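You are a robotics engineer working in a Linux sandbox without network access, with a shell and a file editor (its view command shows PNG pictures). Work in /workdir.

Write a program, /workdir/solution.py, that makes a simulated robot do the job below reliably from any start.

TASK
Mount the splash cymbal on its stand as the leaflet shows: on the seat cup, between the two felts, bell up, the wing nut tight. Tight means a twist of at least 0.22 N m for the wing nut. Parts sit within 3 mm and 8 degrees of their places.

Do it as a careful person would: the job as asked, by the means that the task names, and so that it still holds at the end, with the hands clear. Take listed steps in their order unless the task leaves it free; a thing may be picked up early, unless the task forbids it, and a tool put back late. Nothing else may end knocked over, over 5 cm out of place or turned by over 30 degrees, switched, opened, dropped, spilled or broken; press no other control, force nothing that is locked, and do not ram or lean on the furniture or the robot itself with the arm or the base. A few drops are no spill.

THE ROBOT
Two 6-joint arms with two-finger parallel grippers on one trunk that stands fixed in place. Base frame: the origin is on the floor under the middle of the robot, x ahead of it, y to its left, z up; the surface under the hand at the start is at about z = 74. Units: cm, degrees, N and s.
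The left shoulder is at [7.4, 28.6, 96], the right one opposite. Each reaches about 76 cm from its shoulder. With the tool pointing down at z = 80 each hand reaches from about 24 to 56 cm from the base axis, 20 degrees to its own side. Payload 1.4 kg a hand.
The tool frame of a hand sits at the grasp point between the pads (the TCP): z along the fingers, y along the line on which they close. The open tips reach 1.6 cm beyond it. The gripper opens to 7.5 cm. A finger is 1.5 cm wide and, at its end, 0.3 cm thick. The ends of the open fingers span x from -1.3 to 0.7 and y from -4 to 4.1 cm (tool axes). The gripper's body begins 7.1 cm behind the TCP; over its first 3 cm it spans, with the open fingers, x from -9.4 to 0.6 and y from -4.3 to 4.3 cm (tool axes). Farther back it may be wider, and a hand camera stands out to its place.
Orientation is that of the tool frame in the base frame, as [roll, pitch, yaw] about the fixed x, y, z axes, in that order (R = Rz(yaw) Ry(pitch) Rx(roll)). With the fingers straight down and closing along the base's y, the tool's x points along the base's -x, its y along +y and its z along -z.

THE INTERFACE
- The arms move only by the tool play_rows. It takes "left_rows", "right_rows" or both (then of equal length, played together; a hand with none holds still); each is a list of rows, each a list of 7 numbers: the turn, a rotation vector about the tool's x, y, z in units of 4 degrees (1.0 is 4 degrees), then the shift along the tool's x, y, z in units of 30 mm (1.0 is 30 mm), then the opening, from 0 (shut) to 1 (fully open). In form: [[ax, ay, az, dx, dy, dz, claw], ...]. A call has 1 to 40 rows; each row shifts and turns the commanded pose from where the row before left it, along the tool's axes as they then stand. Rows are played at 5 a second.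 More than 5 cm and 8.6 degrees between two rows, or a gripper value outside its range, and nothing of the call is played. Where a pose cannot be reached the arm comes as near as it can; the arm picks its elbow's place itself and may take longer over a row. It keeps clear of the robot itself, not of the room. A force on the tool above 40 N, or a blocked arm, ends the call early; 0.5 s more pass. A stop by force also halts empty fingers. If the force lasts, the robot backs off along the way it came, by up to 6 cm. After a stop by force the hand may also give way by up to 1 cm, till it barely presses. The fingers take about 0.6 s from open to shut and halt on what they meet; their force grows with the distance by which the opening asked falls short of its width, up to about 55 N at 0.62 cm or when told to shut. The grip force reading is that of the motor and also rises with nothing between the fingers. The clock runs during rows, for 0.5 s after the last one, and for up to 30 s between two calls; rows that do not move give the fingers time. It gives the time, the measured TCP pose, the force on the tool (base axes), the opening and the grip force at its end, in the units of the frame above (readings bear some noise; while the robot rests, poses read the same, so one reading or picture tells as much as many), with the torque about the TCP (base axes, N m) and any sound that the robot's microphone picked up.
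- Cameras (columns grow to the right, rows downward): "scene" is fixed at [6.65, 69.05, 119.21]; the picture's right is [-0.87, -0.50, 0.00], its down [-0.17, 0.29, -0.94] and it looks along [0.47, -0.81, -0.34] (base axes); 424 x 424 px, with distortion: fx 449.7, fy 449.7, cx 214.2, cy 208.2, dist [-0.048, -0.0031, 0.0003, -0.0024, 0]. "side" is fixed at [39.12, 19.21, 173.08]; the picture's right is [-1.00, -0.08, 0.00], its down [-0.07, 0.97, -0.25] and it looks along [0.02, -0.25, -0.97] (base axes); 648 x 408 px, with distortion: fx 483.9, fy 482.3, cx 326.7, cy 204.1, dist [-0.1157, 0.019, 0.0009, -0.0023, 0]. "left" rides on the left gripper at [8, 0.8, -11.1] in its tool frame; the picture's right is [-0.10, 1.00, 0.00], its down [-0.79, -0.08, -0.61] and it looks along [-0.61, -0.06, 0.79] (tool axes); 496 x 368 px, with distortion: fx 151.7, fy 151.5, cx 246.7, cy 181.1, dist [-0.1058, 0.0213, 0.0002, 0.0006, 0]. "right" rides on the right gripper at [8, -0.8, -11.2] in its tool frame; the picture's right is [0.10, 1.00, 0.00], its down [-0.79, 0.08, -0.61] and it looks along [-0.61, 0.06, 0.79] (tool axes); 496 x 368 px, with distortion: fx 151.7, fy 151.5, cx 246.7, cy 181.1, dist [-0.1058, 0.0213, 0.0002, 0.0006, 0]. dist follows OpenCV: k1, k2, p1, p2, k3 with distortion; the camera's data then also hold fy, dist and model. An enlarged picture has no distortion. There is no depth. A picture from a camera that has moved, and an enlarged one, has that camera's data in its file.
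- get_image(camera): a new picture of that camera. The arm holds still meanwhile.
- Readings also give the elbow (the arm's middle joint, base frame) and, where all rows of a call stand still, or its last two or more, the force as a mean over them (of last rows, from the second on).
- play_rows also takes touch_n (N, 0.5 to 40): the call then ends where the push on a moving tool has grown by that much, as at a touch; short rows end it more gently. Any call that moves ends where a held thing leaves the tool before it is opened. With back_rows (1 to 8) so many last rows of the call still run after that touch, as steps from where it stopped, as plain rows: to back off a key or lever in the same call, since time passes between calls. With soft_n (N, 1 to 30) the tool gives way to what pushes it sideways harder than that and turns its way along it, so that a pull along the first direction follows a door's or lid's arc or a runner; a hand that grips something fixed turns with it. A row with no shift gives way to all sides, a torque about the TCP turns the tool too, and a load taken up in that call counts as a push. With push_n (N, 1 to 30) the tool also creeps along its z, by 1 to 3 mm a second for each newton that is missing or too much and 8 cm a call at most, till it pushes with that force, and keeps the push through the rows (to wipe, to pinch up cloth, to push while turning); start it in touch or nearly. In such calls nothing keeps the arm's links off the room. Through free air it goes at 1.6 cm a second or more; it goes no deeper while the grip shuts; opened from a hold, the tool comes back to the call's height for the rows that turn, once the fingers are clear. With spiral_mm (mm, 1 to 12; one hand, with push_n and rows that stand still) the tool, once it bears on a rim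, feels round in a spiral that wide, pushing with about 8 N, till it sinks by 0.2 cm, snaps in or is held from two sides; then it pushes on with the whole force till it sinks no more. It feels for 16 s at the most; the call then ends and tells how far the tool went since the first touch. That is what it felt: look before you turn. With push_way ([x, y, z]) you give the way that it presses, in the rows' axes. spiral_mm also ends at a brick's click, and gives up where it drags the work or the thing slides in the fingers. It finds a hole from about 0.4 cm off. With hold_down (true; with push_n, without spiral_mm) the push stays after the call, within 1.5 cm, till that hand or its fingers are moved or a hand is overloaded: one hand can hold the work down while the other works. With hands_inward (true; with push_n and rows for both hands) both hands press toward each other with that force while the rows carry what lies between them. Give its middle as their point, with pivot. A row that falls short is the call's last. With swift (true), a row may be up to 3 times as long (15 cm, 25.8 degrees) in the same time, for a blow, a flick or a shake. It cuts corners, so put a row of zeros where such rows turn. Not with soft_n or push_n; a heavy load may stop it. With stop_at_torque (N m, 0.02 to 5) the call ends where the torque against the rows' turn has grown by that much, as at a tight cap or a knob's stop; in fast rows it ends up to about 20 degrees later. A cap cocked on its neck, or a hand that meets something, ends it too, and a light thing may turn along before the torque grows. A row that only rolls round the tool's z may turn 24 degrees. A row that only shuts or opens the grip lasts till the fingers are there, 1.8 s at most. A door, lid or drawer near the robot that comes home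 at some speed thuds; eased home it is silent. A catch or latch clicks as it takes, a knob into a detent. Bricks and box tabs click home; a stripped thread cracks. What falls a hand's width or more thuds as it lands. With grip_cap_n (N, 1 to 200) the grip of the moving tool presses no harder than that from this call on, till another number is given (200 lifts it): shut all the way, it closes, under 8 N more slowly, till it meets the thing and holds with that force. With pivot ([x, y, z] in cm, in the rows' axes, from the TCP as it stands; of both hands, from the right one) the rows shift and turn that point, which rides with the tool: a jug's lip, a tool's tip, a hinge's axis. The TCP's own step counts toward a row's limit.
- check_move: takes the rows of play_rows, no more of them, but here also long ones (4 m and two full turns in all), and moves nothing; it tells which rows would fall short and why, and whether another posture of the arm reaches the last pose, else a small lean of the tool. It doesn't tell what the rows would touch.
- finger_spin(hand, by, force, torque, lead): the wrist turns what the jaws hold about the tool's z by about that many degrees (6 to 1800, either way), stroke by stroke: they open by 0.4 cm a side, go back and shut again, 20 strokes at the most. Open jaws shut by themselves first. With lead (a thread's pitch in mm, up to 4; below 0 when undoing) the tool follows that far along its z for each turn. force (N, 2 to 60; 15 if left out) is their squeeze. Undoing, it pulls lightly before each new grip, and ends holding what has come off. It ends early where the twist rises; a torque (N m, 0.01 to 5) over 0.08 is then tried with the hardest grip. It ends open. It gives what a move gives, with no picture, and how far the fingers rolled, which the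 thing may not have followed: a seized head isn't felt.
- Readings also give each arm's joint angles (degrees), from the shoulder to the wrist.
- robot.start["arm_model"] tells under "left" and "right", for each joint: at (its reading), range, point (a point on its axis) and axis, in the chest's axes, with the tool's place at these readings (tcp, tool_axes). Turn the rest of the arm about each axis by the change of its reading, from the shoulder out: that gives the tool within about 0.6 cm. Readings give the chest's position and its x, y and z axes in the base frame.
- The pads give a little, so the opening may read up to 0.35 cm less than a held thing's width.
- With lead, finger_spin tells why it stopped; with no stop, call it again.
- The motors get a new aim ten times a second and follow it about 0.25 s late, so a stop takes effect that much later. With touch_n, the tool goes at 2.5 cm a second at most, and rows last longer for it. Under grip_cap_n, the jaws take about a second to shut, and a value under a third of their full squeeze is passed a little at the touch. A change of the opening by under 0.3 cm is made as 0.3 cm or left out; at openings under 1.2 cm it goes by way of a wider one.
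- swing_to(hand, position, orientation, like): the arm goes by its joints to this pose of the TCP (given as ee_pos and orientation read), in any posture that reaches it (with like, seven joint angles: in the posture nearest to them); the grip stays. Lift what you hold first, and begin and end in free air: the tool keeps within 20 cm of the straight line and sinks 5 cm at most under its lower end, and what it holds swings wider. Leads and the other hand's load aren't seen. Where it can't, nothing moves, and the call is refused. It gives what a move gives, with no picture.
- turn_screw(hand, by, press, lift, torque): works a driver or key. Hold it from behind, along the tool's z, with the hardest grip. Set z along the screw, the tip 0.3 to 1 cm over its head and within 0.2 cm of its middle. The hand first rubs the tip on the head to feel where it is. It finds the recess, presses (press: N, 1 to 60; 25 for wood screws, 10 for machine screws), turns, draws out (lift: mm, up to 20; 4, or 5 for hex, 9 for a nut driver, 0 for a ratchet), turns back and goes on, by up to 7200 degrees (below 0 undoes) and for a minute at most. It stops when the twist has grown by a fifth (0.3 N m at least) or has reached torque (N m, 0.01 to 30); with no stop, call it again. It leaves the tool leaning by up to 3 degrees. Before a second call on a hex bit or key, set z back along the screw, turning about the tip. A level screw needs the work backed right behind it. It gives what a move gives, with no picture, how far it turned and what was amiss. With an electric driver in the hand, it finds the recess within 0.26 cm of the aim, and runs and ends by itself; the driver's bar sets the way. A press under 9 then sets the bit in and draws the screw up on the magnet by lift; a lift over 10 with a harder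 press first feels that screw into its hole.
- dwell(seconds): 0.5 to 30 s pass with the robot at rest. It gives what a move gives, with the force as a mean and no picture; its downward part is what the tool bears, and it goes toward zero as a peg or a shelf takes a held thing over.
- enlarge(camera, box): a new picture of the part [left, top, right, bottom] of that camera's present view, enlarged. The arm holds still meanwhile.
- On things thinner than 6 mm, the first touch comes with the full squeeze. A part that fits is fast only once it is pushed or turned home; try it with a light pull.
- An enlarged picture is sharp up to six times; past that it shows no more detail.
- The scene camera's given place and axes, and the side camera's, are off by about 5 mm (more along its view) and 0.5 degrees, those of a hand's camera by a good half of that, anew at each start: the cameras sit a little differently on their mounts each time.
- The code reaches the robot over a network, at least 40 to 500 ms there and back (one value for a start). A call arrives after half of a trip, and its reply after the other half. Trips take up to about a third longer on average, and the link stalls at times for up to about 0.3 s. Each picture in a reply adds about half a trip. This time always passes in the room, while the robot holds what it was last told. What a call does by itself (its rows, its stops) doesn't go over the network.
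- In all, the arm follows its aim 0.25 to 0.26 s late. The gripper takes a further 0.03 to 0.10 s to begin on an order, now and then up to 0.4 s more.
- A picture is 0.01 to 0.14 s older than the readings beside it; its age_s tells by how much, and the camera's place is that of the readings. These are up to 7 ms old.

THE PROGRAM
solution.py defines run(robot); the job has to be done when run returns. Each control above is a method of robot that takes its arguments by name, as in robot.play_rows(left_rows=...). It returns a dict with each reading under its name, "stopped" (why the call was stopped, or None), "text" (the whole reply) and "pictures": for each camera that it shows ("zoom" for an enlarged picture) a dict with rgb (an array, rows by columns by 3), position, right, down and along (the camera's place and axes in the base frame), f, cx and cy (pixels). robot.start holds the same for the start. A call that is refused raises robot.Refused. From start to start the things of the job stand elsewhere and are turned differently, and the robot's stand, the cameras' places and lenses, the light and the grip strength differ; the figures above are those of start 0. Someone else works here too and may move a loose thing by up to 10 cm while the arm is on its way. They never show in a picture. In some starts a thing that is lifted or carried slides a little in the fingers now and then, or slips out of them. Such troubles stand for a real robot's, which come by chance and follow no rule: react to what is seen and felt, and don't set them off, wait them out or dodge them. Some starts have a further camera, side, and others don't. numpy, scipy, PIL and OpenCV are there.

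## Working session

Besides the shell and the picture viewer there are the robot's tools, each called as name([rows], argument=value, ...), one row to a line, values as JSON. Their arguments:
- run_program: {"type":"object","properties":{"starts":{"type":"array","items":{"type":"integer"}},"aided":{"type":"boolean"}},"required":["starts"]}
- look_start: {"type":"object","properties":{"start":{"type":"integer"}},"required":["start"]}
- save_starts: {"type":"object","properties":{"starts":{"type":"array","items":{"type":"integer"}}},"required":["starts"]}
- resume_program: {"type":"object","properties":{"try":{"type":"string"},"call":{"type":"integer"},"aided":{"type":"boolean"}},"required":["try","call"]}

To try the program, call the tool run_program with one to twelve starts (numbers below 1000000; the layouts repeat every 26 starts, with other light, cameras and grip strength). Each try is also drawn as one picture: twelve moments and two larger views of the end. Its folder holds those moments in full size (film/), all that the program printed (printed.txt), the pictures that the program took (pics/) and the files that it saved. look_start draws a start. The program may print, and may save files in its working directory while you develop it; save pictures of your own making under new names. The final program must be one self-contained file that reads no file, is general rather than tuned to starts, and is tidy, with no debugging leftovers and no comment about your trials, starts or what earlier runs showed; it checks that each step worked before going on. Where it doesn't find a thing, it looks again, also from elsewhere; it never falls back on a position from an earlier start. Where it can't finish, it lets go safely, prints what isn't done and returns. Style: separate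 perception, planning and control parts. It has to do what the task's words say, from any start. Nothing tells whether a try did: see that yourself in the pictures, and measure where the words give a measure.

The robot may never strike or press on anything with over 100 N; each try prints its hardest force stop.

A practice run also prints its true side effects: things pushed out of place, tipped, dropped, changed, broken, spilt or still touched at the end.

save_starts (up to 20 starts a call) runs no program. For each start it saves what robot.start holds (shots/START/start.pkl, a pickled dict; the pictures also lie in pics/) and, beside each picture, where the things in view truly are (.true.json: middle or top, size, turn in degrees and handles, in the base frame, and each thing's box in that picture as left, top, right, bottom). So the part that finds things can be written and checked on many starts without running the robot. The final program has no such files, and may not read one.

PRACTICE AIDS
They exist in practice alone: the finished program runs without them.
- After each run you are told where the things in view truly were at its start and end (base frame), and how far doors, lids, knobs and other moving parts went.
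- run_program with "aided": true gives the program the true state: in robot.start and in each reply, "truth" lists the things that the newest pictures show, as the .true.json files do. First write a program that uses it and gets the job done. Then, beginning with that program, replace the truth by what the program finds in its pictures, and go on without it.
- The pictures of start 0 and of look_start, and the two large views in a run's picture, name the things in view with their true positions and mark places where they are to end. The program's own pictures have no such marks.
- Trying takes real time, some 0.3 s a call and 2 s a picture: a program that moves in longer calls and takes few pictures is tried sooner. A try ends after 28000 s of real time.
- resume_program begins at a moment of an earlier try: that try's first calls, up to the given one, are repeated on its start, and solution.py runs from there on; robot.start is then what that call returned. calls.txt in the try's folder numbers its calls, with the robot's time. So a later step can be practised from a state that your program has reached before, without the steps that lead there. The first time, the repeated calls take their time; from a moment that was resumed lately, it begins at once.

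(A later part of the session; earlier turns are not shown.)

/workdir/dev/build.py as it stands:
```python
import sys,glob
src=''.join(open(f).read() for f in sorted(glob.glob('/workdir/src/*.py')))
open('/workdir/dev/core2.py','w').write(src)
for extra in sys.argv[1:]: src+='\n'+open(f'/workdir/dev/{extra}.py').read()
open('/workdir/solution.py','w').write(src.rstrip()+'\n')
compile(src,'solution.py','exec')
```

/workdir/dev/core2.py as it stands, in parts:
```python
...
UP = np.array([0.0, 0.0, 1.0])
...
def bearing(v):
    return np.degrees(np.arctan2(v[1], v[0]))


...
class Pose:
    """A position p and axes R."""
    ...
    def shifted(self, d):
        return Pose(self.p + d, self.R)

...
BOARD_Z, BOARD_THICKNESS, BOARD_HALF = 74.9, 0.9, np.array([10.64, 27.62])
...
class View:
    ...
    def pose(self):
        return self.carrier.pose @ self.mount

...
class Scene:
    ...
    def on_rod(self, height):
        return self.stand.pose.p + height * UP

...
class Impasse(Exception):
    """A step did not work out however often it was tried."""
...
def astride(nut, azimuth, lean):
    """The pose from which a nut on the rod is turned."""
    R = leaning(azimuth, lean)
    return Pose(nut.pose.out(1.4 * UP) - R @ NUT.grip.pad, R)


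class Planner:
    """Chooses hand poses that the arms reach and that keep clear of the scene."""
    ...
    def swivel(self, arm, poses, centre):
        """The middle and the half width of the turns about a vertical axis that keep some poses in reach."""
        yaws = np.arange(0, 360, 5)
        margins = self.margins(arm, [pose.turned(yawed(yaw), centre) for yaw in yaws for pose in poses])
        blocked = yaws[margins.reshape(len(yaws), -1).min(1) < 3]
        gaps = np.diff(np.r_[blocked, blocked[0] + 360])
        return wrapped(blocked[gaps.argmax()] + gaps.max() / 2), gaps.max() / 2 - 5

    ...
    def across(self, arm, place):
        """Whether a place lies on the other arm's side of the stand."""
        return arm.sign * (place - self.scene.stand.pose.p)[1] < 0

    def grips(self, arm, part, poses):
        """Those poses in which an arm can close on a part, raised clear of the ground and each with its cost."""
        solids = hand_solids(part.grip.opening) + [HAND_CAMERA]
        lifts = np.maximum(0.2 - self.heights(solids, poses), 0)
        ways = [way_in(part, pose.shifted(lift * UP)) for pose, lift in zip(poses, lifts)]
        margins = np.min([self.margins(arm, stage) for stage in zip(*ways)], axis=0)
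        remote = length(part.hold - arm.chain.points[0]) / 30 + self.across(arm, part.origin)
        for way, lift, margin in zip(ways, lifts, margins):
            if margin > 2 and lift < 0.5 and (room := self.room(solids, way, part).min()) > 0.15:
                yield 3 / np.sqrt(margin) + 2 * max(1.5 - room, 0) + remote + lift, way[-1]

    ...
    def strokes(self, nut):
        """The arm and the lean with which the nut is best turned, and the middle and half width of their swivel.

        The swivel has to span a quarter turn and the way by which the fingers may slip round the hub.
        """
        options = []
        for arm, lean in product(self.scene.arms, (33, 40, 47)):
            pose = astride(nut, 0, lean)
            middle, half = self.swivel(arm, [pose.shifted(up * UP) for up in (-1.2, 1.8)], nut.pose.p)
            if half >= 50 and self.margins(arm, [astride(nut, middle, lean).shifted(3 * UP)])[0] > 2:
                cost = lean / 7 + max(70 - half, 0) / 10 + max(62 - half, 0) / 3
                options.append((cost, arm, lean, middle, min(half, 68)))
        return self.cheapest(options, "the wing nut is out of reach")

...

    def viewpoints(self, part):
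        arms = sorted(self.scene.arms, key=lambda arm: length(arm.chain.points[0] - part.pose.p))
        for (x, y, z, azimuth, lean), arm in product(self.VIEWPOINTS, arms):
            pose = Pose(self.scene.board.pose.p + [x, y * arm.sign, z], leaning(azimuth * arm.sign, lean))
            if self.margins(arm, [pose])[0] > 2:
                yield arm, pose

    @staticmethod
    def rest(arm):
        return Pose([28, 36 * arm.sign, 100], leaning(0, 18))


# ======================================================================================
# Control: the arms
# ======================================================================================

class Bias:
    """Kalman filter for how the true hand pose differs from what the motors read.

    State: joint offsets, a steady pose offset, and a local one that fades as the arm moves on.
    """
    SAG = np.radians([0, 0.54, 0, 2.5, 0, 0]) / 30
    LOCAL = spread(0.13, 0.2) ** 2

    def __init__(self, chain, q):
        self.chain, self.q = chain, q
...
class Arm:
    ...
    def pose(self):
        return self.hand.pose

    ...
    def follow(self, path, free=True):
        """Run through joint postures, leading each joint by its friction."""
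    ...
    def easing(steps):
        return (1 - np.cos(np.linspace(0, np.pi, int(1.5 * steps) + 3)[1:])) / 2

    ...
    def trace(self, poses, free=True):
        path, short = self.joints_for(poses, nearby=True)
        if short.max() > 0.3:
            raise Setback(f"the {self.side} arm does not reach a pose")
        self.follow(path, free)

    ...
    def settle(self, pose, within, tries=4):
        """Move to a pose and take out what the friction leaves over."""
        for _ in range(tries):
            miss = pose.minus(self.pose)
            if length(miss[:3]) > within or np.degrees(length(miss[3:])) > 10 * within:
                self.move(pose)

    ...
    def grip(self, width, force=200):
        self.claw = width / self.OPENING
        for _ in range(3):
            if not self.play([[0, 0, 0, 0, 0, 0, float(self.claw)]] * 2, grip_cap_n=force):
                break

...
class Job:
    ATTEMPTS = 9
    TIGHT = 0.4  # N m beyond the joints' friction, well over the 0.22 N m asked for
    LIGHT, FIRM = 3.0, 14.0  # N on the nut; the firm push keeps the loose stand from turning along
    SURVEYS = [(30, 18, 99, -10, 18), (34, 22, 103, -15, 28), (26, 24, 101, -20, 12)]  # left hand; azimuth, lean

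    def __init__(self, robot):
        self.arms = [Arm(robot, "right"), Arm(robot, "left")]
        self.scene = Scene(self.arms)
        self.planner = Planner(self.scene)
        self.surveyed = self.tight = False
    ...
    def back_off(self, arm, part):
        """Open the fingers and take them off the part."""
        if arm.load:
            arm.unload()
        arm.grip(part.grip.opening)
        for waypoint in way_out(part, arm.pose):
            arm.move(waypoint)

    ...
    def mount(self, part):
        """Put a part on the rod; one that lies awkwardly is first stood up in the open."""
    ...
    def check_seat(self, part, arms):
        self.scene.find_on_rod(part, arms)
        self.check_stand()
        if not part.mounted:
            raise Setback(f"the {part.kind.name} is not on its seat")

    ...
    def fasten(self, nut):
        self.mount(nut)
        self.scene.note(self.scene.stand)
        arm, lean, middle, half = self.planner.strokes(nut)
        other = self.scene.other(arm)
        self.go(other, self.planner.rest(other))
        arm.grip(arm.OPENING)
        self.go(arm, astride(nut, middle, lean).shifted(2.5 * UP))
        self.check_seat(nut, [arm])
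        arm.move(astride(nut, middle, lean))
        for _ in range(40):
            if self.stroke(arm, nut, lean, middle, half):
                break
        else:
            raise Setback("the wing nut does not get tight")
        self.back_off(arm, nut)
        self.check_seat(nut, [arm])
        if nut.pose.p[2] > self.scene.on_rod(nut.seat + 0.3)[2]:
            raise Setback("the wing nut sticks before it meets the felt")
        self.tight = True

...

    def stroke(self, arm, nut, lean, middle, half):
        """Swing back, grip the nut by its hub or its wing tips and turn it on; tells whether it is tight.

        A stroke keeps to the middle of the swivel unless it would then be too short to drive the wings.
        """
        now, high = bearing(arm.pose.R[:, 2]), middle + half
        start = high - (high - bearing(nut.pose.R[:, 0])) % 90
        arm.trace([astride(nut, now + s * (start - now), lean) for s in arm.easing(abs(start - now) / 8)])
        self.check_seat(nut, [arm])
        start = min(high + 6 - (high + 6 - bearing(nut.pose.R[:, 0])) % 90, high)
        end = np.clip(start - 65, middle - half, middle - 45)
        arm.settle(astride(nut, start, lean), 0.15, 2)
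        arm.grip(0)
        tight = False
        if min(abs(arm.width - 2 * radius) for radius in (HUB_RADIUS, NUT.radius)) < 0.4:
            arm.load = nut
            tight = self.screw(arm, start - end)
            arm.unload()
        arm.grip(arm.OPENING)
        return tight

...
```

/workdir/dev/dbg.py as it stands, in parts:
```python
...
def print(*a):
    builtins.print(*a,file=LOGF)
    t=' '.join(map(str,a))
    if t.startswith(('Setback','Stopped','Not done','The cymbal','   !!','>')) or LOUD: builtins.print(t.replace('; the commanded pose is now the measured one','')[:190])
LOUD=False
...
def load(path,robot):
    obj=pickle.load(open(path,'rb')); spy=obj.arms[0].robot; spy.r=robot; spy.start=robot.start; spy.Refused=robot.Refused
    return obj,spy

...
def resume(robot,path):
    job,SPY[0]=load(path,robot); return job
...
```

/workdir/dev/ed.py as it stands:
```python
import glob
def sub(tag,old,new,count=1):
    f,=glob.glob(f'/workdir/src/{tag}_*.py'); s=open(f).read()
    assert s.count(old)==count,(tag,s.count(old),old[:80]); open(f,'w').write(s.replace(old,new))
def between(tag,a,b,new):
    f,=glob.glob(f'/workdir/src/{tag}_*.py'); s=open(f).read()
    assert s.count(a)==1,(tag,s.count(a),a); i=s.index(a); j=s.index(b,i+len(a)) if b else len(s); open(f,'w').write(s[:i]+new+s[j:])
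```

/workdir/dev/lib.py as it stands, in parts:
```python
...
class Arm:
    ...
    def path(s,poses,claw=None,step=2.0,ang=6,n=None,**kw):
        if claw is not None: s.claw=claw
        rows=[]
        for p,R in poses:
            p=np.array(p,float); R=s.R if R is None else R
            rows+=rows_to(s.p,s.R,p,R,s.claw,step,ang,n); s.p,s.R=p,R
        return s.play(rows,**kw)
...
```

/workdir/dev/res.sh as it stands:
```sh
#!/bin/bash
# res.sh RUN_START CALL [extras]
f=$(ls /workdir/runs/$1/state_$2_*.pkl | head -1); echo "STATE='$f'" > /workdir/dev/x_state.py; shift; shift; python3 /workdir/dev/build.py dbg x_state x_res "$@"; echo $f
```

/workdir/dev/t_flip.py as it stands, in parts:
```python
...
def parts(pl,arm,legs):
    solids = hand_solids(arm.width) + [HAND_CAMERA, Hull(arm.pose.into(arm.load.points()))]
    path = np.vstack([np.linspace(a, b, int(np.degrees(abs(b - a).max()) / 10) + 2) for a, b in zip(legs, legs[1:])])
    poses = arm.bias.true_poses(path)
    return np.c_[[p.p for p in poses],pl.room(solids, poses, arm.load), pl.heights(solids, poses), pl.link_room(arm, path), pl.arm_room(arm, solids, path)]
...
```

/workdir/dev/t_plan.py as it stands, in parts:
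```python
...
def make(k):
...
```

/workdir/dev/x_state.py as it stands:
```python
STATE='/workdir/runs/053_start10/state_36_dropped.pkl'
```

```bash
cd /workdir; for s in 16 20 21 24 2 1; do echo "== $s"; grep -E ' screw ' runs/076_start$s/log.txt | awk 'NR<=3{print} {a[NR]=$0} END{for(i=NR-2;i<=NR;i++)print a[i]}' | cut -c1-200 | sed 's/  */ /g'; done; echo; grep -A40 'saved .* fasten4' runs/076_start20/log.txt | head -22 | cut -c1-200; echo; grep -B8 -A8 '!! 518' runs/076_start1/log.txt | cut -c1-220
```

```text
== 16
#285 screw r False az86 l47 -> az-13 l46 w 4.49 T [0.06 0.04 0.06 0.06 0.06 0.04 0.04 0.05] Fz 1.0 lat 3.8 [50.0, 7.0, 83.3] yaw-90.0 tilt0 drift [-0.12 -0.28]
#313 screw l False az-14 l33 -> az-79 l33 w 4.45 T [0. 0.04 0.04 0.11 0.02 0.04] Fz 2.0 lat 4.8 [50.0, 7.0, 83.3] yaw-90.0 tilt0 drift [-0. 0.01]
#327 screw l False az13 l33 -> az-69 l32 w 1.77 T [0.05 0.06 0.03 0.09 0.02 0.07 0.06] Fz 1.8 lat 1.9 [50.0, 7.0, 83.3] yaw-90.0 tilt0 drift [0.02 0. ]
#627 screw l False az22 l33 -> az-70 l32 w 1.77 T [-0.03 0.07 0.03 0.08 0.03 0.05 0.02 0.01] Fz 13.7 lat 4.1 [50.1, 6.9, 83.3] yaw-91.0 tilt0 drift [ 0.04 -0.03]
#643 screw l False az23 l33 -> az-68 l33 w 4.45 T [ 0.03 0.06 0.07 -0.01 0.11 0.04 0.08 0.04] Fz 14.2 lat 3.7 [50.1, 6.9, 83.3] yaw-91.0 tilt0 drift [ 0.05 -0.02]
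#659 screw l True az22 l33 -> az-65 l32 w 1.67 T [ 0.02 -0.01 0.07 0.21 0.1 0.18 0.34 0.36 0.45] Fz 12.7 lat 2.5 [50.1, 6.9, 83.3] yaw-91.0 tilt0 drift [ 0.05 -0.04]
== 20
#281 screw l False az29 l49 -> az-81 l49 w 4.49 T [-0.05 0.05 0.03 0.06 0.06 0.02 0.04 0.05 0.05] Fz 0.8 lat 3.2 [50.0, 12.0, 83.3] yaw-90.0 tilt0 drift [-0.18 -0.25]
#308 screw l False az8 l33 -> az-68 l33 w 1.77 T [-0.05 0.05 0.03 0.07 0.08 0.06 0.09] Fz 1.9 lat 4.3 [50.0, 12.0, 83.3] yaw-90.0 tilt0 drift [0.06 0. ]
#323 screw l False az25 l33 -> az-66 l32 w 4.46 T [-0.03 0.05 0.1 0.08 0.08 0.08 0.04 0.02] Fz 2.6 lat 2.5 [50.0, 12.0, 83.3] yaw-90.0 tilt0 drift [0.03 0.02]
#625 screw l False az25 l33 -> az-66 l32 w 4.44 T [-0.04 0.07 0.06 0.08 0.02 0.06 0.01 0.04] Fz 13.5 lat 3.3 [50.0, 11.9, 83.3] yaw-91.0 tilt0 drift [ 0.05 -0.01]
#641 screw l False az22 l33 -> az-68 l33 w 1.77 T [-0.06 0.1 0.07 0.07 0.04 0. 0.01 0.03] Fz 15.8 lat 3.3 [50.0, 11.9, 83.3] yaw-91.0 tilt0 drift [ 0.06 -0.01]
#652 screw l True az25 l33 -> az-3 l33 w 4.44 T [0. 0.22 0.31 0.45] Fz 13.0 lat 2.9 [50.0, 11.9, 83.3] yaw-91.0 tilt0 drift [ 0.06 -0.01]
== 21
#357 screw r False az88 l33 -> az-22 l33 w 4.48 T [0.03 0.07 0.07 0.07 0.03 0. 0.09 0.04 0.02] Fz 2.8 lat 4.7 [45.0, 2.0, 83.3] yaw-90.0 tilt0 drift [-0.15 -0.22]
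#385 screw l False az-25 l33 -> az-89 l33 w 4.45 T [-0.03 0.07 0.03 0.04 0.03 0.05] Fz 1.1 lat 3.7 [45.0, 2.0, 83.3] yaw-90.0 tilt0 drift [-0.02 0.04]
#399 screw l False az4 l33 -> az-79 l32 w 1.77 T [-0.04 0.08 0.07 0.04 0.07 0.07 0.08] Fz 1.4 lat 3.0 [45.0, 2.0, 83.3] yaw-90.0 tilt0 drift [0.03 0.03]
#704 screw l False az12 l33 -> az-79 l33 w 1.77 T [0. 0.04 0.06 0.06 0.05 0.03 0.08 0.04] Fz 13.3 lat 2.4 [45.0, 2.0, 83.3] yaw-91.0 tilt0 drift [ 0.03 -0.02]
#719 screw l False az11 l33 -> az-78 l33 w 4.46 T [0.02 0.04 0.07 0.03 0.07 0.04 0. 0.05] Fz 14.4 lat 2.6 [44.9, 2.0, 83.3] yaw-91.0 tilt0 drift [ 0.04 -0.02]
#734 screw l True az12 l33 -> az-63 l33 w 1.65 T [-0.02 0.06 0.15 -0.04 0.19 0.41 0.41 0.56] Fz 13.4 lat 2.9 [44.9, 2.0, 83.3] yaw-91.0 tilt0 drift [ 0.03 -0.02]
== 24
#274 screw r False az76 l29 -> az-34 l29 w 4.49 T [0.03 0.02 0.04 0.07 0.04 0.05 0.06 0.04 0.04] Fz 1.9 lat 3.9 [50.0, -8.0, 83.3] yaw-90.0 tilt0 drift [-0.26 -0.14]
#301 screw r False az53 l33 -> az-21 l33 w 1.76 T [-0.04 0.04 0.06 0.03 0.02 0.04] Fz 1.7 lat 5.1 [50.0, -8.0, 83.3] yaw-90.0 tilt0 drift [-0.02 0. ]
#316 screw r False az69 l33 -> az-21 l32 w 4.45 T [-0.04 0.04 0.1 0.04 0.1 0.05 0.03 0.06] Fz 2.4 lat 4.0 [50.0, -8.0, 83.3] yaw-90.0 tilt0 drift [0.02 0.01]
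#609 screw r False az69 l33 -> az-21 l32 w 4.45 T [-0.06 0.05 0.05 0.09 0.03 0.08 0.01 0.05] Fz 13.0 lat 2.9 [50.1, -8.0, 83.3] yaw-91.0 tilt0 drift [0.09 0.02]
#625 screw r False az69 l33 -> az-22 l32 w 1.76 T [-0.03 0.01 0.07 0.05 0.07 0.05 0.05 0.06] Fz 13.9 lat 3.3 [50.1, -8.0, 83.3] yaw-91.0 tilt0 drift [0.06 0.02]
#637 screw r True az70 l33 -> az37 l33 w 4.45 T [0.06 0.19 0.31 0.44 0.58] Fz 13.2 lat 1.9 [50.1, -8.0, 83.3] yaw-91.0 tilt0 drift [0.05 0.02]
== 2
#294 screw r False az88 l37 -> az-16 l36 w 4.49 T [ 0.02 0.04 -0.01 0.03 0.03 0.03 0.06 0.05] Fz -0.4 lat 3.3 [50.0, 2.0, 83.3] yaw-90.0 tilt0 drift [-0.05 -0.42]
#321 screw l False az-17 l33 -> az-82 l33 w 4.44 T [-0.02 0.03 0.05 0.04 0.05 0.07] Fz 2.3 lat 3.1 [50.0, 2.0, 83.3] yaw-90.0 tilt0 drift [-0. -0.]
#334 screw l False az9 l33 -> az-77 l33 w 1.78 T [0. 0.03 0.05 0.04 0.03 0.06 0.08] Fz 1.1 lat 3.1 [50.0, 2.0, 83.3] yaw-90.0 tilt0 drift [ 0. -0.03]
#630 screw l False az16 l33 -> az-76 l32 w 1.78 T [-0.03 0.01 0.06 0.07 0.06 0.01 0.08 0.07] Fz 12.5 lat 2.7 [49.9, 2.1, 83.3] yaw-91.0 tilt0 drift [-0.01 0.01]
#645 screw l False az14 l33 -> az-76 l32 w 4.44 T [0.04 0.07 0.07 0.06 0.04 0.09 0.1 0.06] Fz 12.2 lat 2.3 [49.9, 2.1, 83.4] yaw-91.0 tilt0 drift [-0.01 0.01]
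#660 screw l True az13 l33 -> az-60 l32 w 1.68 T [-0.03 0.07 0.13 -0.04 0.24 0.35 0.42 0.48] Fz 13.2 lat 1.9 [49.9, 2.1, 83.3] yaw-91.0 tilt0 drift [-0.01 0.02]
== 1
#248 screw r False az81 l37 -> az-24 l37 w 4.49 T [-0.03 0.08 0.02 0.07 0.08 0.01 0.04 0.03 0.05] Fz 2.7 lat 3.0 [50.0, -3.0, 83.3] yaw-90.0 tilt0 drift [-0.17 -0.17]
#276 screw r False az68 l47 -> az-13 l47 w 1.77 T [-0.05 0.08 0.05 0.05 0.07 0.06 0.03] Fz 1.7 lat 3.4 [50.0, -3.0, 83.3] yaw-90.0 tilt0 drift [-0.01 0.02]
#291 screw r False az80 l47 -> az-12 l46 w 4.47 T [-0.03 0.07 0.08 0.08 0.07 0.07 0.05 0.03] Fz 2.7 lat 3.5 [50.0, -3.0, 83.3] yaw-90.0 tilt0 drift [-0.02 0.03]
#597 screw r False az75 l47 -> az-14 l46 w 4.47 T [-0.01 0.04 0.09 0.02 0.02 0.02 -0.01] Fz 14.3 lat 4.1 [50.1, -3.0, 83.3] yaw-91.0 tilt0 drift [ 0.03 -0.04]
#611 screw r False az75 l47 -> az-15 l47 w 1.77 T [-0.03 0.06 0.01 0.02 0.02 0.04 0.05 0.04] Fz 14.6 lat 3.5 [50.1, -3.0, 83.3] yaw-91.0 tilt0 drift [ 0.02 -0.03]
#624 screw r True az75 l47 -> az42 l48 w 4.44 T [-0.04 0.2 0.32 0.42 0.63] Fz 11.3 lat 2.0 [50.1, -3.0, 83.3] yaw-91.0 tilt0 drift [ 0.04 -0.02]

saved 219 fasten4
#221 route failed left [48.98 31.   96.58] az-15 l29 -> [44.75 -9.26 81.13] az25 l45 6.46
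Setback: the left arm has no clear way.
#223 route failed left [48.98 30.98 96.59] az-15 l29 -> [44.75 -9.26 81.13] az25 l45 6.46
Setback: the left arm has no clear way.
#225 route failed left [48.97 30.98 96.62] az-15 l29 -> [44.75 -9.26 81.13] az25 l45 6.46
Setback: the left arm has no clear way.
#232 confirm wing nut l az26 l50 True 0.84 [ 0.29 -0.04  0.2 ] t1 [array([0.13, 0.22], dtype=float32)]
#241 take True w 4.49 F [2.0, -2.8, -0.3] off [-0.33 -0.34 -0.23]
#249 gauge wing nut True 0.74 rod 0.92 hole [-0.19 -0.66  2.45] t1.3 y116 d [-0.07 -0.42  0.08] | truth [49.8, 11.3, 95.4] y-62.0 t1 tint [0.17 0.21] [0.14 0.17]
#258 gauge wing nut True 0.74 rod 0.91 hole [0.18 0.03 0.69] t0.1 y116 d [0.09 0.04 0.04] | truth [50.1, 12.0, 93.7] y-62.0 t0 tint [0.13 0.15] [0.12 0.17]
#265 gauge wing nut True 0.72 rod 0.93 hole [0.08 0.09 0.27] t0.2 y117 d [ 0.01  0.01 -0.02] | truth [50.0, 12.0, 93.2] y-62.0 t0 tint [0.14 0.16] [0.12 0.16]
#271 gauge wing nut True 0.74 rod 0.92 hole [ 0.03  0.11 -0.1 ] t0.5 y117 d [0.02 0.02 0.02] | truth [50.0, 12.1, 92.8] y-62.0 t0 tint [0.13 0.18] [0.11 0.15]
#271 lower True az29 l49 F [0.4, -0.1, -0.2] w 4.49
#281 screw l False az29 l49 -> az-81 l49 w 4.49 T [-0.05  0.05  0.03  0.06  0.06  0.02  0.04  0.05  0.05] Fz 0.8 lat 3.2 [50.0, 12.0, 83.3] yaw-90.0 tilt0 drift [-0.18 -0.25]
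#283 engage True [0.14]
#289 gauge wing nut True 0.81 rod 0.91 hole [ 0.   -0.03 -0.28] t1.5 y8 d [ 0.01 -0.04 -0.01] | truth [50.0, 12.0, 92.6] y-171.0 t0 tint [0.19 0.26] [0.16 0.27]
#295 gauge wing nut True 0.72 rod 0.68 hole [ 0.04 -0.   -0.34] t0.9 y7 d [ 0.05  0.   -0.06] | truth [50.0, 12.0, 92.6] y-171.0 t0 tint [0.2  0.24]
#299 gauge wing nut True 0.75 rod 0.98 hole [ 0.12  0.   -0.36] t1.6 y9 d [ 0.17 -0.   -0.03] | truth [50.0, 12.0, 92.6] y-171.0 t0 tint [0.29 0.34]
#308 screw l False az8 l33 -> az-68 l33 w 1.77 T [-0.05  0.05  0.03  0.07  0.08  0.06  0.09] Fz 1.9 lat 4.3 [50.0, 12.0, 83.3] yaw-90.0 tilt0 drift [0.06 0.  ]
#312 gauge wing nut True 0.76 rod 0.90 hole [ 0.02  0.03 -0.34] t1.6 y-66 d [-0.    0.05  0.07] | truth [50.0, 12.0, 92.6] y113.0 t0 tint [0.2  0.24]
#323 screw l False az25 l33 -> az-66 l32 w 4.46 T [-0.03  0.05  0.1   0.08  0.08  0.08  0.04  0.02] Fz 2.6 lat 2.5 [50.0, 12.0, 83.3] yaw-90.0 tilt0 drift [0.03 0.02]

#469 gauge wing nut True 0.73 rod 0.80 hole [ 0.04  0.03 -0.69] t1.0 y-106 d [0.04 0.03 0.05] | truth [50.0, -3.1, 92.2] y73.0 t0 tint [-0.01  0.07]
#479 screw r False az74 l47 -> az-12 l47 w 1.77 T [0.02 0.08 0.07 0.05 0.06 0.08 0.04] Fz 1.6 lat 3.1 [50.0, -3.1, 83.3] yaw-91.0 tilt0 drift [0.03 0.06]
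#483 gauge wing nut True 0.75 rod 0.87 hole [-0.03 -0.09 -0.67] t3.4 y170 d [-0.02 -0.1   0.16] | truth [50.0, -3.1, 92.1] y-13.0 t0 tint [-0.03  0.07]
#494 screw r False az80 l47 -> az-12 l46 w 4.47 T [0.   0.01 0.05 0.07 0.1  0.05 0.08 0.04] Fz 1.8 lat 2.9 [50.0, -3.1, 83.3] yaw-91.0 tilt0 drift [0.03 0.06]
#498 gauge wing nut True 0.70 rod 0.83 hole [-0.02 -0.06 -0.74] t0.8 y77 d [-0.02 -0.07  0.05] | truth [50.0, -3.1, 92.1] y-106.0 t0 tint [-0.03  0.06]
#507 screw r False az77 l47 -> az-13 l46 w 1.77 T [0.   0.06 0.04 0.08 0.03 0.01 0.04] Fz 14.2 lat 3.5 [50.0, -3.1, 83.3] yaw-91.0 tilt0 drift [0.03 0.06]
saved 508 stroke
#511 gauge wing nut True 0.74 rod 0.90 hole [ 0.02 -0.11 -0.75] t2.5 y-14 d [ 0.03 -0.11  0.18] | truth [50.0, -3.1, 92.1] y164.0 t0 tint [-0.02  0.05]
   !! 518 ['stopped in row 4 (right hand): the arm was blocked; the commanded pose is now the measured one']
Setback: stopped in row 4 (right hand): the arm was blocked; the commanded pose is now the measured one.
#526 look r board 0.90 stand 0.38 d [0.09 0.07 0.01] [ 0.08 -0.09 -0.19]
#527 gauge wing nut True 0.76 rod 0.33 hole [ 0.05  0.11 -0.91] t1.8 y-56 d [0.04 0.1  0.02] | truth [50.1, -3.1, 92.1] y120.0 t0 tint [-0.03  0.03]
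saved 528 stroke
#531 gauge wing nut True 0.81 rod 0.96 hole [-0.05  0.03 -0.86] t0.4 y-61 d [-0.06  0.01  0.05] | truth [50.1, -3.1, 92.1] y120.0 t0 tint [-0.11 -0.01]
#540 screw r False az30 l47 -> az-35 l47 w 4.47 T [ 0.02  0.1   0.02 -0.03  0.06  0.03 -0.01  0.04  0.01] Fz 13.2 lat 5.9 [50.1, -3.1, 83.3] yaw-91.0 tilt0 drift [-0.02 -0.03]
saved 541 stroke
#544 gauge wing nut True 0.75 rod 0.94 hole [ 0.24  0.37 -0.98] t0.6 y-124 d [ 0.25  0.35 -0.1 ] | truth [50.1, -3.1, 92.0] y56.0 t0 tint [-0.04  0.05]
```

```bash
cd /workdir && cat > dev/t_swivel.py <<'E'
import sys; sys.path.insert(0,'/workdir/dev')
from t_plan import *
job=make(0); sc=job.scene; pl=job.planner
for x,y in ((46,2),(46,-3),(50,-8),(50,-3),(50,2),(50,7),(51,-3),(51,2),(52,-3),(52,0),(52,2)):
    S=np.array([x,y,BOARD_Z]); sc.board.pose=Pose(S); sc.stand.pose=Pose(S); sc.peg.pose=Pose(S+[0,18,0])
    for p in sc.parts: p.pose=Pose(sc.on_rod(p.seat)); p.mounted=True
    nut=sc.parts[-1]; nut.pose=Pose(sc.on_rod(16.6)); s=''
    for ups in ((-1.2,1.8),(-1.2,0.2)):
      for a in job.arms:
        s+=' |'+a.side[0]
        for lean in (33,40,47):
            P=astride(nut,0,lean); m,h=pl.swivel(a,[P.shifted(up*UP) for up in ups],nut.pose.p); s+=f' {h:3.0f}'
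    print(x,f'{y:3d}',s)
E
python3 dev/t_swivel.py; sed -n 505,530p runs/076_start1/calls.txt; python3 - <<'E'
import pickle,numpy as np
np.set_printoptions(precision=1,suppress=True,linewidth=170)
for run,lo,hi in (('076_start1',497,519),('073_start209',600,625),('076_start16',630,660)):
  print(run)
  for f in pickle.load(open(f'/workdir/runs/{run}/follow.pkl','rb')):
    if lo<=f['n']<=hi and not f['free']: print(f['n'],'q',np.degrees(f['q']),'lag',np.degrees(f['aim']-f['q']),'tcp lag',(f['J']@(f['aim']-f['q']))[:3],f['F'])
E
```

```text
46   2  |r  62  68  70 |l  70  75  75 |r  65  70  72 |l  75  75  75
46  -3  |r  72  75  75 |l  60  65  70 |r  75  78  78 |l  65  68  70
50  -8  |r  70  72  72 |l  -2  35  48 |r  72  75  75 |l  15  40  50
50  -3  |r  60  65  68 |l  38  52  58 |r  65  68  72 |l  45  55  62
50   2  |r  42  55  60 |l  58  62  68 |r  48  58  62 |l  62  68  68
50   7  |r  10  40  50 |l  68  72  72 |r  25  45  50 |l  72  72  72
51  -3  |r  55  62  65 |l  32  48  55 |r  60  65  70 |l  40  52  58
51   2  |r  38  50  58 |l  52  60  65 |r  42  55  60 |l  58  62  68
52  -3  |r  50  60  65 |l  25  45  55 |r  55  60  65 |l  32  48  55
52   0  |r  40  52  58 |l  40  52  58 |r  45  55  62 |l  45  55  62
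52   2  |r  30  45  55 |l  48  58  62 |r  35  50  58 |l  52  60  65
505 683.2 s play_rows
506 684.6 s play_rows
507 686.0 s play_rows
508 687.5 s play_rows
509 691.9 s play_rows
510 692.0 s get_image
511 692.3 s enlarge
512 694.2 s play_rows
513 695.5 s play_rows
514 697.2 s play_rows
515 698.8 s play_rows
516 700.4 s play_rows
517 701.9 s play_rows
518 703.8 s play_rows
519 705.2 s play_rows
520 706.4 s play_rows
521 708.0 s play_rows
522 709.7 s play_rows
523 710.9 s play_rows
524 712.8 s play_rows
525 714.6 s play_rows
526 714.8 s get_image
527 715.0 s enlarge
528 717.2 s play_rows
529 718.4 s play_rows
530 718.5 s get_image
076_start1
500 q [ 21.7  37.6  73.7  41.5  53.5 -45.4] lag [-1.2  6.2  2.7  7.5  5.5 -1. ] tcp lag [-2.7 -3.8 -8.4] [-1.3, 0.0, 17.0]
501 q [ 23.6  31.5  85.4  27.2  62.3 -29.1] lag [-0.6  4.4  2.7  9.4  5.1 -0.3] tcp lag [-3.5 -3.6 -7.5] [0.5, 1.2, 12.4]
502 q [ 26.6  28.   91.8  19.4  74.8 -15.1] lag [-0.6  4.5  2.7 11.   3.  -0.4] tcp lag [-4.2 -3.7 -8. ] [1.1, 0.4, 12.1]
503 q [30.  27.1 93.1 17.8 88.2 -2.3] lag [-0.7  4.2  3.5 10.5  1.1 -0.4] tcp lag [-4.6 -3.8 -8.2] [2.1, 1.2, 12.2]
504 q [ 33.4  28.2  91.   20.4 101.6  10.5] lag [-0.7  5.7  2.9 10.5 -0.7 -0.5] tcp lag [-4.5 -3.5 -9. ] [-3.1, -1.7, 14.2]
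505 q [ 36.2  31.6  84.6  28.2 113.5  23.8] lag [-0.6  5.5  3.4  8.7 -2.1 -0.1] tcp lag [-4.2 -3.  -8.4] [-3.2, -1.5, 14.8]
506 q [ 38.5  37.5  73.7  41.2 123.7  39.3] lag [-0.6  5.1  3.8  6.3 -4.  -0.4] tcp lag [-3.7 -2.3 -7.7] [-1.8, -1.1, 14.2]
515 q [ 21.7  37.3  74.4  40.6  53.9 -43.7] lag [-1.2  5.8  3.1  7.8  5.6 -0.9] tcp lag [-2.9 -3.9 -8.4] [0.0, 1.2, 16.5]
516 q [ 23.8  31.3  85.7  26.9  63.4 -27.9] lag [-0.8  4.1  3.2  9.4  4.6  0.1] tcp lag [-3.7 -3.7 -7.5] [0.9, -0.3, 13.8]
517 q [ 26.5  28.   91.9  19.4  75.  -14.6] lag [-0.6  4.2  3.1 11.   3.1  0.1] tcp lag [-4.4 -3.8 -8. ] [1.2, 1.2, 13.2]
073_start209
606 q [ 25.4  47.8  51.1  63.   65.4 -45.3] lag [-0.4  6.   2.8  5.7  3.1 -0.1] tcp lag [-2.8 -2.7 -7.3] [-0.5, -0.3, 15.3]
607 q [ 26.8  42.5  61.2  52.7  71.9 -30.2] lag [-0.1  4.2  3.1  6.1  2.7  1.2] tcp lag [-3.2 -2.6 -6.1] [-0.2, -0.3, 14.3]
608 q [ 28.4  39.5  66.6  46.8  80.  -15.9] lag [-0.1  4.3  2.9  7.1  1.6  1. ] tcp lag [-3.7 -2.5 -6.3] [0.6, 0.6, 13.6]
609 q [30.2 38.6 68.3 45.  88.9 -1.6] lag [0.  4.3 3.  7.3 0.6 0.9] tcp lag [-3.9 -2.4 -6.4] [1.4, 1.0, 12.2]
610 q [32.1 39.8 66.1 47.4 97.9 12.9] lag [-0.1  5.7  2.6  7.3 -0.5  0.5] tcp lag [-3.8 -2.2 -7.2] [-1.3, -1.1, 14.3]
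611 q [ 33.7  42.8  60.5  53.5 106.2  27.8] lag [ 0.   5.6  2.7  6.4 -1.5  0.4] tcp lag [-3.6 -1.9 -7. ] [-1.5, -1.0, 13.8]
612 q [ 34.9  47.5  51.7  62.6 112.8  42.6] lag [ 0.1  6.1  1.5  6.2 -2.3  0.8] tcp lag [-3.3 -1.3 -6.6] [-2.0, -2.0, 11.7]
619 q [ 25.5  47.5  51.8  62.2  65.5 -45.5] lag [-0.5  6.   2.7  5.9  3.2 -0. ] tcp lag [-2.8 -2.8 -7.3] [0.5, 0.9, 17.1]
620 q [ 26.8  42.5  61.3  52.4  71.6 -29.9] lag [-0.   4.   3.4  5.9  3.2  0.8] tcp lag [-3.2 -2.6 -6.1] [0.6, 1.1, 12.8]
621 q [ 28.4  39.1  67.7  45.6  80.2 -14.8] lag [-0.   4.6  2.3  7.9  2.   0.3] tcp lag [-3.7 -2.6 -6.4] [1.3, 2.2, 12.9]
622 q [30.2 38.3 68.9 44.1 89.1 -0.9] lag [0.1 4.5 2.6 7.9 1.1 0.6] tcp lag [-3.9 -2.5 -6.4] [2.9, 2.5, 13.3]
623 q [32.1 39.7 66.3 47.1 98.5 13.8] lag [ 0.   5.9  2.3  7.6 -0.5  0.1] tcp lag [-3.9 -2.3 -7.3] [-1.0, -1.6, 12.3]
624 q [ 33.8  43.1  60.   53.7 106.8  28.3] lag [ 0.   5.6  2.7  6.5 -1.5  0.4] tcp lag [-3.7 -1.9 -7. ] [-2.6, -1.9, 13.5]
625 q [ 35.1  48.8  49.4  64.5 113.7  43.7] lag [ 0.   5.6  2.4  5.3 -2.5  0.6] tcp lag [-3.2 -1.3 -6.6] [-0.3, -1.7, 13.7]
076_start16
635 q [ 33.   40.6  62.6  59.1 117.2  53. ] lag [-0.2  4.6  4.3  5.2 -3.5 -0.4] tcp lag [-3.9  1.6 -6.7] [2.5, -1.9, 17.0]
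636 q [ 31.9  35.5  71.9  48.5 111.7  37.8] lag [-0.3  3.   4.3  5.9 -3.5 -1.2] tcp lag [-4.1  1.8 -5.7] [3.0, -1.8, 11.0]
637 q [ 30.1  32.4  77.6  41.6 103.5  22.5] lag [-0.3  3.1  4.2  7.1 -2.2 -1. ] tcp lag [-4.4  2.2 -6. ] [3.2, -1.8, 12.7]
638 q [28.5 30.8 80.4 38.2 94.7  8.1] lag [-0.5  3.3  3.8  7.9 -1.2 -1. ] tcp lag [-4.4  2.6 -6.1] [0.3, 0.7, 11.7]
639 q [26.4 31.5 79.2 39.5 85.7 -6. ] lag [-0.4  4.7  3.5  7.9 -0.2 -1.1] tcp lag [-4.3  2.6 -7. ] [-2.4, 2.0, 13.3]
640 q [ 24.8  33.5  75.6  43.8  78.1 -19.1] lag [-0.5  4.4  4.   6.8  0.5 -1.2] tcp lag [-4.   2.6 -6.7] [-1.0, 1.3, 12.6]
641 q [ 23.2  37.2  69.   51.7  70.2 -35.2] lag [-0.4  4.3  3.9  5.6  1.7 -0.6] tcp lag [-3.5  2.5 -6.3] [-2.9, 1.0, 13.4]
642 q [ 22.9  38.   67.7  53.3  68.8 -38.4] lag [-0.4  4.6  3.3  6.   1.8 -1.1] tcp lag [-3.4  2.4 -6.2] [0.3, -0.2, 14.2]
650 q [ 32.8  40.7  63.   58.4 117.2  51.8] lag [-0.4  4.5  4.6  5.3 -3.2 -0.7] tcp lag [-3.9  1.9 -6.8] [1.7, -1.8, 16.2]
651 q [ 31.7  35.2  73.1  47.  111.2  35.9] lag [-0.7  3.5  3.5  7.  -2.8 -0.9] tcp lag [-4.   2.3 -5.8] [0.7, 0.6, 12.0]
652 q [ 30.   32.7  77.6  41.4 103.2  21.3] lag [-0.7  3.1  4.4  7.  -1.8 -1.4] tcp lag [-4.3  2.7 -6.1] [0.2, -2.1, 13.9]
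653 q [28.  31.3 80.1 38.3 94.2  7.6] lag [-0.6  3.4  4.   7.7 -0.7 -2. ] tcp lag [-4.3  2.8 -6.2] [1.1, -2.0, 13.0]
654 q [26.9 31.9 79.2 39.2 88.7 -1.8] lag [-0.8  4.6  3.9  7.5 -0.3 -1.7] tcp lag [-4.2  2.9 -7. ] [-1.2, -0.3, 13.3]
655 q [ 25.   33.   77.4  41.5  80.1 -14.7] lag [-0.6  4.8  3.2  7.6  1.  -2.2] tcp lag [-3.9  2.9 -6.8] [-1.4, 0.2, 12.4]
656 q [ 23.8  35.2  73.6  45.9  74.5 -24.5] lag [-0.7  4.7  3.2  7.   1.4 -3.1] tcp lag [-3.6  2.9 -6.5] [-1.4, 0.2, 13.1]
657 q [ 23.5  36.4  71.3  48.5  72.4 -29.2] lag [-0.8  4.7  3.1  6.7  1.3 -3.6] tcp lag [-3.4  2.9 -6.4] [-2.0, -0.9, 13.8]
658 q [ 23.1  37.8  68.8  51.5  70.4 -34.1] lag [-0.9  4.9  2.9  6.5  1.3 -4. ] tcp lag [-3.1  2.8 -6.2] [-0.8, -0.6, 12.7]
```

```bash
cd /workdir && python3 - <<'E'
import sys; sys.path.insert(0,'dev')
from ed import *
sub('e','for up in (-1.2, 1.8)], nut.pose.p)','for up in (-1.2, 0.2)], nut.pose.p)')
sub('e','cost = lean / 7 + max(70 - half, 0) / 10 + max(62 - half, 0) / 3','cost = (lean - 33) ** 2 / 30 + max(70 - half, 0) / 10 + max(58 - half, 0) / 2')
sub('e','min(half, 68)','min(half, 66)')
sub('g','''        self.back_off(arm, nut)
        self.check_seat(nut, [arm])
        if nut''','''        self.swing(arm, nut, middle, lean)
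        self.back_off(arm, nut)
        self.check_seat(nut, [arm])
        if nut''')
between('g','    def stroke(self, arm','        arm.grip(0)\n','''    @staticmethod
    def swing(arm, nut, azimuth, lean):
        """Take the open hand round the nut."""
        now = bearing(arm.pose.R[:, 2])
        arm.trace([astride(nut, now + s * (azimuth - now), lean) for s in arm.easing(abs(azimuth - now) / 8)])

    def stroke(self, arm, nut, lean, middle, half):
        """Swing back, grip the nut by its hub or its wing tips and turn it on; tells whether it is tight.

        A stroke keeps to the middle of the swivel unless it would then be too short to drive the wings.
        """
        high = middle + half
        self.swing(arm, nut, high - (high - bearing(nut.pose.R[:, 0])) % 90, lean)
        self.check_seat(nut, [arm])
        start = min(high + self.ASKEW - (high + self.ASKEW - bearing(nut.pose.R[:, 0])) % 90, high)
        end = np.clip(start - 65, middle - half, middle - 45)
        arm.settle(astride(nut, start, lean), 0.15, 2)
''')
sub('g','''    ATTEMPTS = 9
''','''    ATTEMPTS = 12
    ASKEW = 10  # degrees by which the grip may be out of square with the wings
''')
E
cat > dev/x_phase.py <<'E'
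def run(robot):
    job=resume(robot,STATE); i,lean,middle,half=job.args; arm=job.arms[i]; nut=job.scene.parts[-1]
    global LOUD,SAVE; LOUD=True; SAVE=False
    low,high=RANGE
    for k in range(8):
        if job.stroke(arm,nut,lean,(low+high)/2,(high-low)/2): break
    job.swing(arm,nut,(low+high)/2,lean); job.back_off(arm,nut); job.check_seat(nut,[arm]); print('done',k)
E
cat > dev/x_right.py <<'E'
_takings=Planner.takings
Planner.takings=lambda s,p:[o for o in _takings(s,p) if o[1].side=='right']
def _fasten(j,nut):
    global LOUD; LOUD=True
    j.mount(nut); raise Impasse('dev end')
Job.fasten=_fasten
Job.leave=lambda j:None
E
ls runs/076_start20 runs/076_start24 | grep -E 'stroke|fasten'; bash dev/res.sh 076_start20 219 x_right
```

```text
state_219_fasten4.pkl
state_551_stroke.pkl
state_566_stroke.pkl
state_581_stroke.pkl
state_596_stroke.pkl
state_611_stroke.pkl
state_626_stroke.pkl
state_642_stroke.pkl
state_205_fasten4.pkl
state_566_stroke.pkl
state_581_stroke.pkl
state_595_stroke.pkl
state_610_stroke.pkl
state_626_stroke.pkl
/workdir/runs/076_start20/state_219_fasten4.pkl
```

resume_program(try="076_start20", call=219, aided=true)

```text
start 20: the program ran to its end; ended at 347 s after 58 calls; force stops 0; side effects: none; picture: runs/077_start20/film.png
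truly, at the start (base frame, cm): seat cup middle [45.6, 1.1, 76.7], turned -52.0 degrees; cymbal felt middle [55.0, -0.5, 75.5], turned -90.0 degrees; splash cymbal middle [50.0, 30.0, 80.4], turned -90.0 degrees; cymbal felt middle [54.0, -9.0, 75.5], turned -90.0 degrees; wing nut middle [45.0, -9.0, 76.1], turned -65.0 degrees; cymbal stand middle [50.0, 12.0, 83.3], turned -90.0 degrees; grey parts board middle [50.0, 12.0, 77.8], turned -90.0 degrees
truly, at the end (base frame, cm): seat cup middle [50.0, 12.0, 88.9], turned -23.0 degrees; cymbal felt middle [50.0, 12.0, 88.6], turned -52.0 degrees; splash cymbal middle [50.1, 12.0, 88.7], turned -107.0 degrees; cymbal felt middle [50.0, 12.0, 90.0], turned -62.0 degrees; wing nut middle [50.0, 12.0, 92.6], turned -84.0 degrees; cymbal stand middle [50.0, 12.0, 83.3], turned -90.0 degrees; grey parts board middle [50.0, 12.0, 77.8], turned -90.0 degrees; leaflet middle [83.6, 14.6, 87.3], turned -76.0 degrees
#226 confirm wing nut r az25 l50 True 0.81 [-0.08 -0.08  0.09] t1 [array([0.14, 0.2 ], dtype=float32)]
#229 take True w 4.49 F [-1.0, -0.5, 0.5] off [ 0.05  0.04 -0.07]
#234 look r board 0.60 stand 0.68 d [ 0.14 -0.13  0.02] [-0.07 -0.06  0.03]
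#237 gauge wing nut True 0.83 rod 0.94 hole [ 0.28 -0.42  1.99] t0.9 y164 d [ 0.16 -0.26 -0.05] | truth [50.3, 11.6, 94.9] y-16.0 t1 tint [0.14 0.19] [0.14 0.2 ]
#247 gauge wing nut True 0.81 rod 0.96 hole [-0.07  0.16  0.48] t1.9 y165 d [-0.07  0.13 -0.12] | truth [49.9, 12.2, 93.4] y-15.0 t0 tint [0.17 0.23] [0.14 0.23]
#256 gauge wing nut True 0.81 rod 0.94 hole [ 0.06 -0.06  0.43] t0.3 y165 d [ 0.01 -0.04 -0.04] | truth [50.0, 12.0, 93.4] y-15.0 t2 tint [0.14 0.24] [0.16 0.2 ]
#262 gauge wing nut True 0.77 rod 0.94 hole [ 0.02 -0.02 -0.29] t1.9 y165 d [ 0.11 -0.04  0.  ] | truth [50.0, 12.0, 92.6] y-15.0 t0 tint [0.17 0.22] [0.15 0.21]
#262 lower True az74 l47 F [2.8, 2.5, 1.0] w 4.49
#269 screw r False az74 l47 -> az4 l48 w 4.49 T [0.02 0.07 0.06 0.05 0.06 0.04] Fz 1.4 lat 4.1 [50.0, 12.0, 83.3] yaw-90.0 tilt0 drift [-0.18 -0.3 ]
#271 engage True [0.04]
#277 gauge wing nut True 0.77 rod 0.96 hole [-0.02 -0.   -0.3 ] t0.6 y94 d [ 0.01 -0.04 -0.01] | truth [50.0, 12.0, 92.6] y-84.0 t0 tint [0.14 0.19] [0.18 0.23]
Stopped dev end
> ['the wing nut is not tight']
#277 end
```

```bash
cd /workdir && python3 - <<'E'
import sys; sys.path.insert(0,'dev')
from ed import *
sub('e','''        """Whether a place lies on the other arm's side of the stand."""
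        return arm.sign * (place - self.scene.stand.pose.p)[1] < 0
''','''        """How far a place lies on the other arm's side of the stand."""
        return max(arm.sign * (self.scene.stand.pose.p - place)[1], 0)
''')
sub('e','/ 30 + self.across(arm, part.origin)','/ 30 + np.sqrt(self.across(arm, part.origin) / 2.5)')
E
grep -n across src/*.py | grep -v 'self.across\b[^(]' | grep 'across(' ; python3 dev/build.py; python3 dev/t_plan.py 20 15 | sed 's/np.float64//g' | cut -c1-190; sed -i '1i RANGE=(-95,13)' dev/x_phase.py; bash dev/res.sh 076_start20 611 x_phase
```

```text
src/e_planning.py:233:    def across(self, arm, place):
src/e_planning.py:243:        remote = length(part.hold - arm.chain.points[0]) / 30 + np.sqrt(self.across(arm, part.origin) / 2.5)
src/g_job.py:67:        self.go(other, self.planner.rest(other) if self.planner.across(arm, place) else self.planner.post(other))
start 20 [50.  12.  74.9] [array([16.4, 22.4]), array([22.8, 22.4])] 6
   seat cup  right az 40 lean 45 m 30 room 3.6 2.0s -> az 42 lean 45 27.5 [1 c0.0 0.1s][2 c0.0 0.2s][2 c0.0 0.2s][0 c0.0 0.1s] gap 6.6
   felt      right az 10 lean 45 m 21 room 2.1 1.6s -> az 45 lean 45 30.0 [0 c0.0 0.1s][2 c0.0 0.2s][2 c0.0 0.1s][0 c0.0 0.1s] gap 6.1
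   cymbal    left az -40 lean 85 m 18 room 4.2 0.3s -> az -58 lean 85 27.5 [1 c0.0 0.1s][1 c0.0 0.1s][2 c0.0 0.1s][0 c0.0 0.1s] gap 5.9
   felt      right az 20 lean 45 m 28 room 4.1 1.6s -> az 45 lean 45 30.0 [1 c0.0 0.1s][1 c0.0 0.1s][2 c0.0 0.1s][0 c0.0 0.1s] gap 6.1
   wing nut  right az 25 lean 50 m 37 room 7.2 1.1s -> az 80 lean 50 40.0 [0 c0.0 0.1s][2 c0.0 0.3s][2 c0.0 0.2s][0 c0.0 0.1s] gap 9.0
   strokes left [33, (-22.5), 66] [1 c0.0 0.1s] [2 c0.0 0.1s]
start 15 [50.   7.  74.9] [array([19.2, 22.4]), array([22.8, 22.4])] 6
   seat cup  right az 30 lean 39 m 33 room 1.5 1.9s -> az 40 lean 39 30.0 [1 c0.0 0.1s][2 c0.0 0.2s][2 c0.0 0.2s][0 c0.0 0.1s] gap 7.1
   felt      right az 30 lean 39 m 22 room 1.9 1.7s -> az 40 lean 39 35.0 [0 c0.0 0.1s][3 c0.0 0.3s][2 c0.0 0.1s][0 c0.0 0.1s] gap 6.8
   cymbal    left az -50 lean 85 m 19 room 4.1 0.3s -> az -60 lean 85 30.0 [1 c0.0 0.1s][1 c0.0 0.1s][2 c0.0 0.1s][0 c0.0 0.1s] gap 5.9
   felt      right az 20 lean 39 m 27 room 4.7 1.5s -> az 40 lean 39 35.0 [2 c0.0 0.2s][1 c0.0 0.1s][2 c0.0 0.1s][0 c0.0 0.1s] gap 6.8
   wing nut  right az 25 lean 50 m 36 room 7.1 0.9s -> az 85 lean 50 50.0 [0 c0.0 0.1s][2 c0.0 0.2s][2 c0.0 0.1s][0 c0.0 0.1s] gap 9.4
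   strokes left [33, (-27.5), 66] [1 c0.0 0.1s] [2 c0.0 0.1s]
/workdir/runs/076_start20/state_611_stroke.pkl
```

resume_program(try="076_start20", call=611, aided=true)

```text
start 20: the program ran to its end; ended at 966 s after 48 calls; force stops 0; side effects: none; picture: runs/078_start20/film.png
truly, at the start (base frame, cm): seat cup middle [45.6, 1.1, 76.7], turned -52.0 degrees; cymbal felt middle [55.0, -0.5, 75.5], turned -90.0 degrees; splash cymbal middle [50.0, 30.0, 80.4], turned -90.0 degrees; cymbal felt middle [54.0, -9.0, 75.5], turned -90.0 degrees; wing nut middle [45.0, -9.0, 76.1], turned -65.0 degrees; cymbal stand middle [50.0, 12.0, 83.3], turned -90.0 degrees; grey parts board middle [50.0, 12.0, 77.8], turned -90.0 degrees
truly, at the end (base frame, cm): splash cymbal middle [50.1, 11.8, 88.7], turned -108.0 degrees; cymbal felt middle [50.1, 11.8, 90.0], turned -64.0 degrees; wing nut middle [50.0, 12.0, 91.9], turned -98.0 degrees; cymbal stand middle [50.0, 12.0, 83.3], turned -91.0 degrees; grey parts board middle [50.0, 12.0, 77.8], turned -90.0 degrees; leaflet middle [83.6, 14.6, 87.3], turned -76.0 degrees
#614 gauge wing nut True 0.83 rod 0.90 hole [ 0.01 -0.08 -1.01] t1.2 y-68 d [-0.03 -0.11 -0.01] | truth [50.0, 11.9, 92.0] y113.0 t0 tint [0.3  0.25]
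#626 screw l False az14 l33 -> az-85 l32 w 4.44 T [-0.05  0.03  0.    0.03  0.01  0.04  0.    0.01] Fz 12.7 lat 3.2 [50.0, 11.9, 83.3] yaw-91.0 tilt0 drift [ 0.01 -0.05]
#630 gauge wing nut True 0.79 rod 0.88 hole [-0.04 -0.03 -0.98] t1.0 y-168 d [-0.05 -0.05  0.02] | truth [50.0, 11.9, 91.9] y15.0 t0 tint [0.21 0.28]
#642 screw l False az13 l33 -> az-85 l32 w 1.77 T [-0.02  0.    0.    0.03  0.02  0.06  0.11  0.12] Fz 12.7 lat 4.2 [50.1, 11.9, 83.3] yaw-91.0 tilt0 drift [-0.   -0.06]
#646 gauge wing nut True 0.80 rod 0.93 hole [-0.11  0.04 -1.01] t0.8 y103 d [-0.03  0.04 -0.01] | truth [50.1, 11.9, 91.9] y-76.0 t0 tint [0.23 0.23]
#653 screw l True az13 l33 -> az-9 l34 w 4.46 T [-0.05  0.33  0.4   0.53] Fz 12.5 lat 4.3 [50.1, 12.0, 83.3] yaw-91.0 tilt0 drift [ 0.08 -0.07]
#659 gauge wing nut True 0.79 rod 0.88 hole [-0.1   0.08 -1.01] t1.2 y81 d [-0.13  0.09 -0.01] | truth [50.0, 12.0, 91.9] y-98.0 t0 tint [0.29 0.26]
done 2
```

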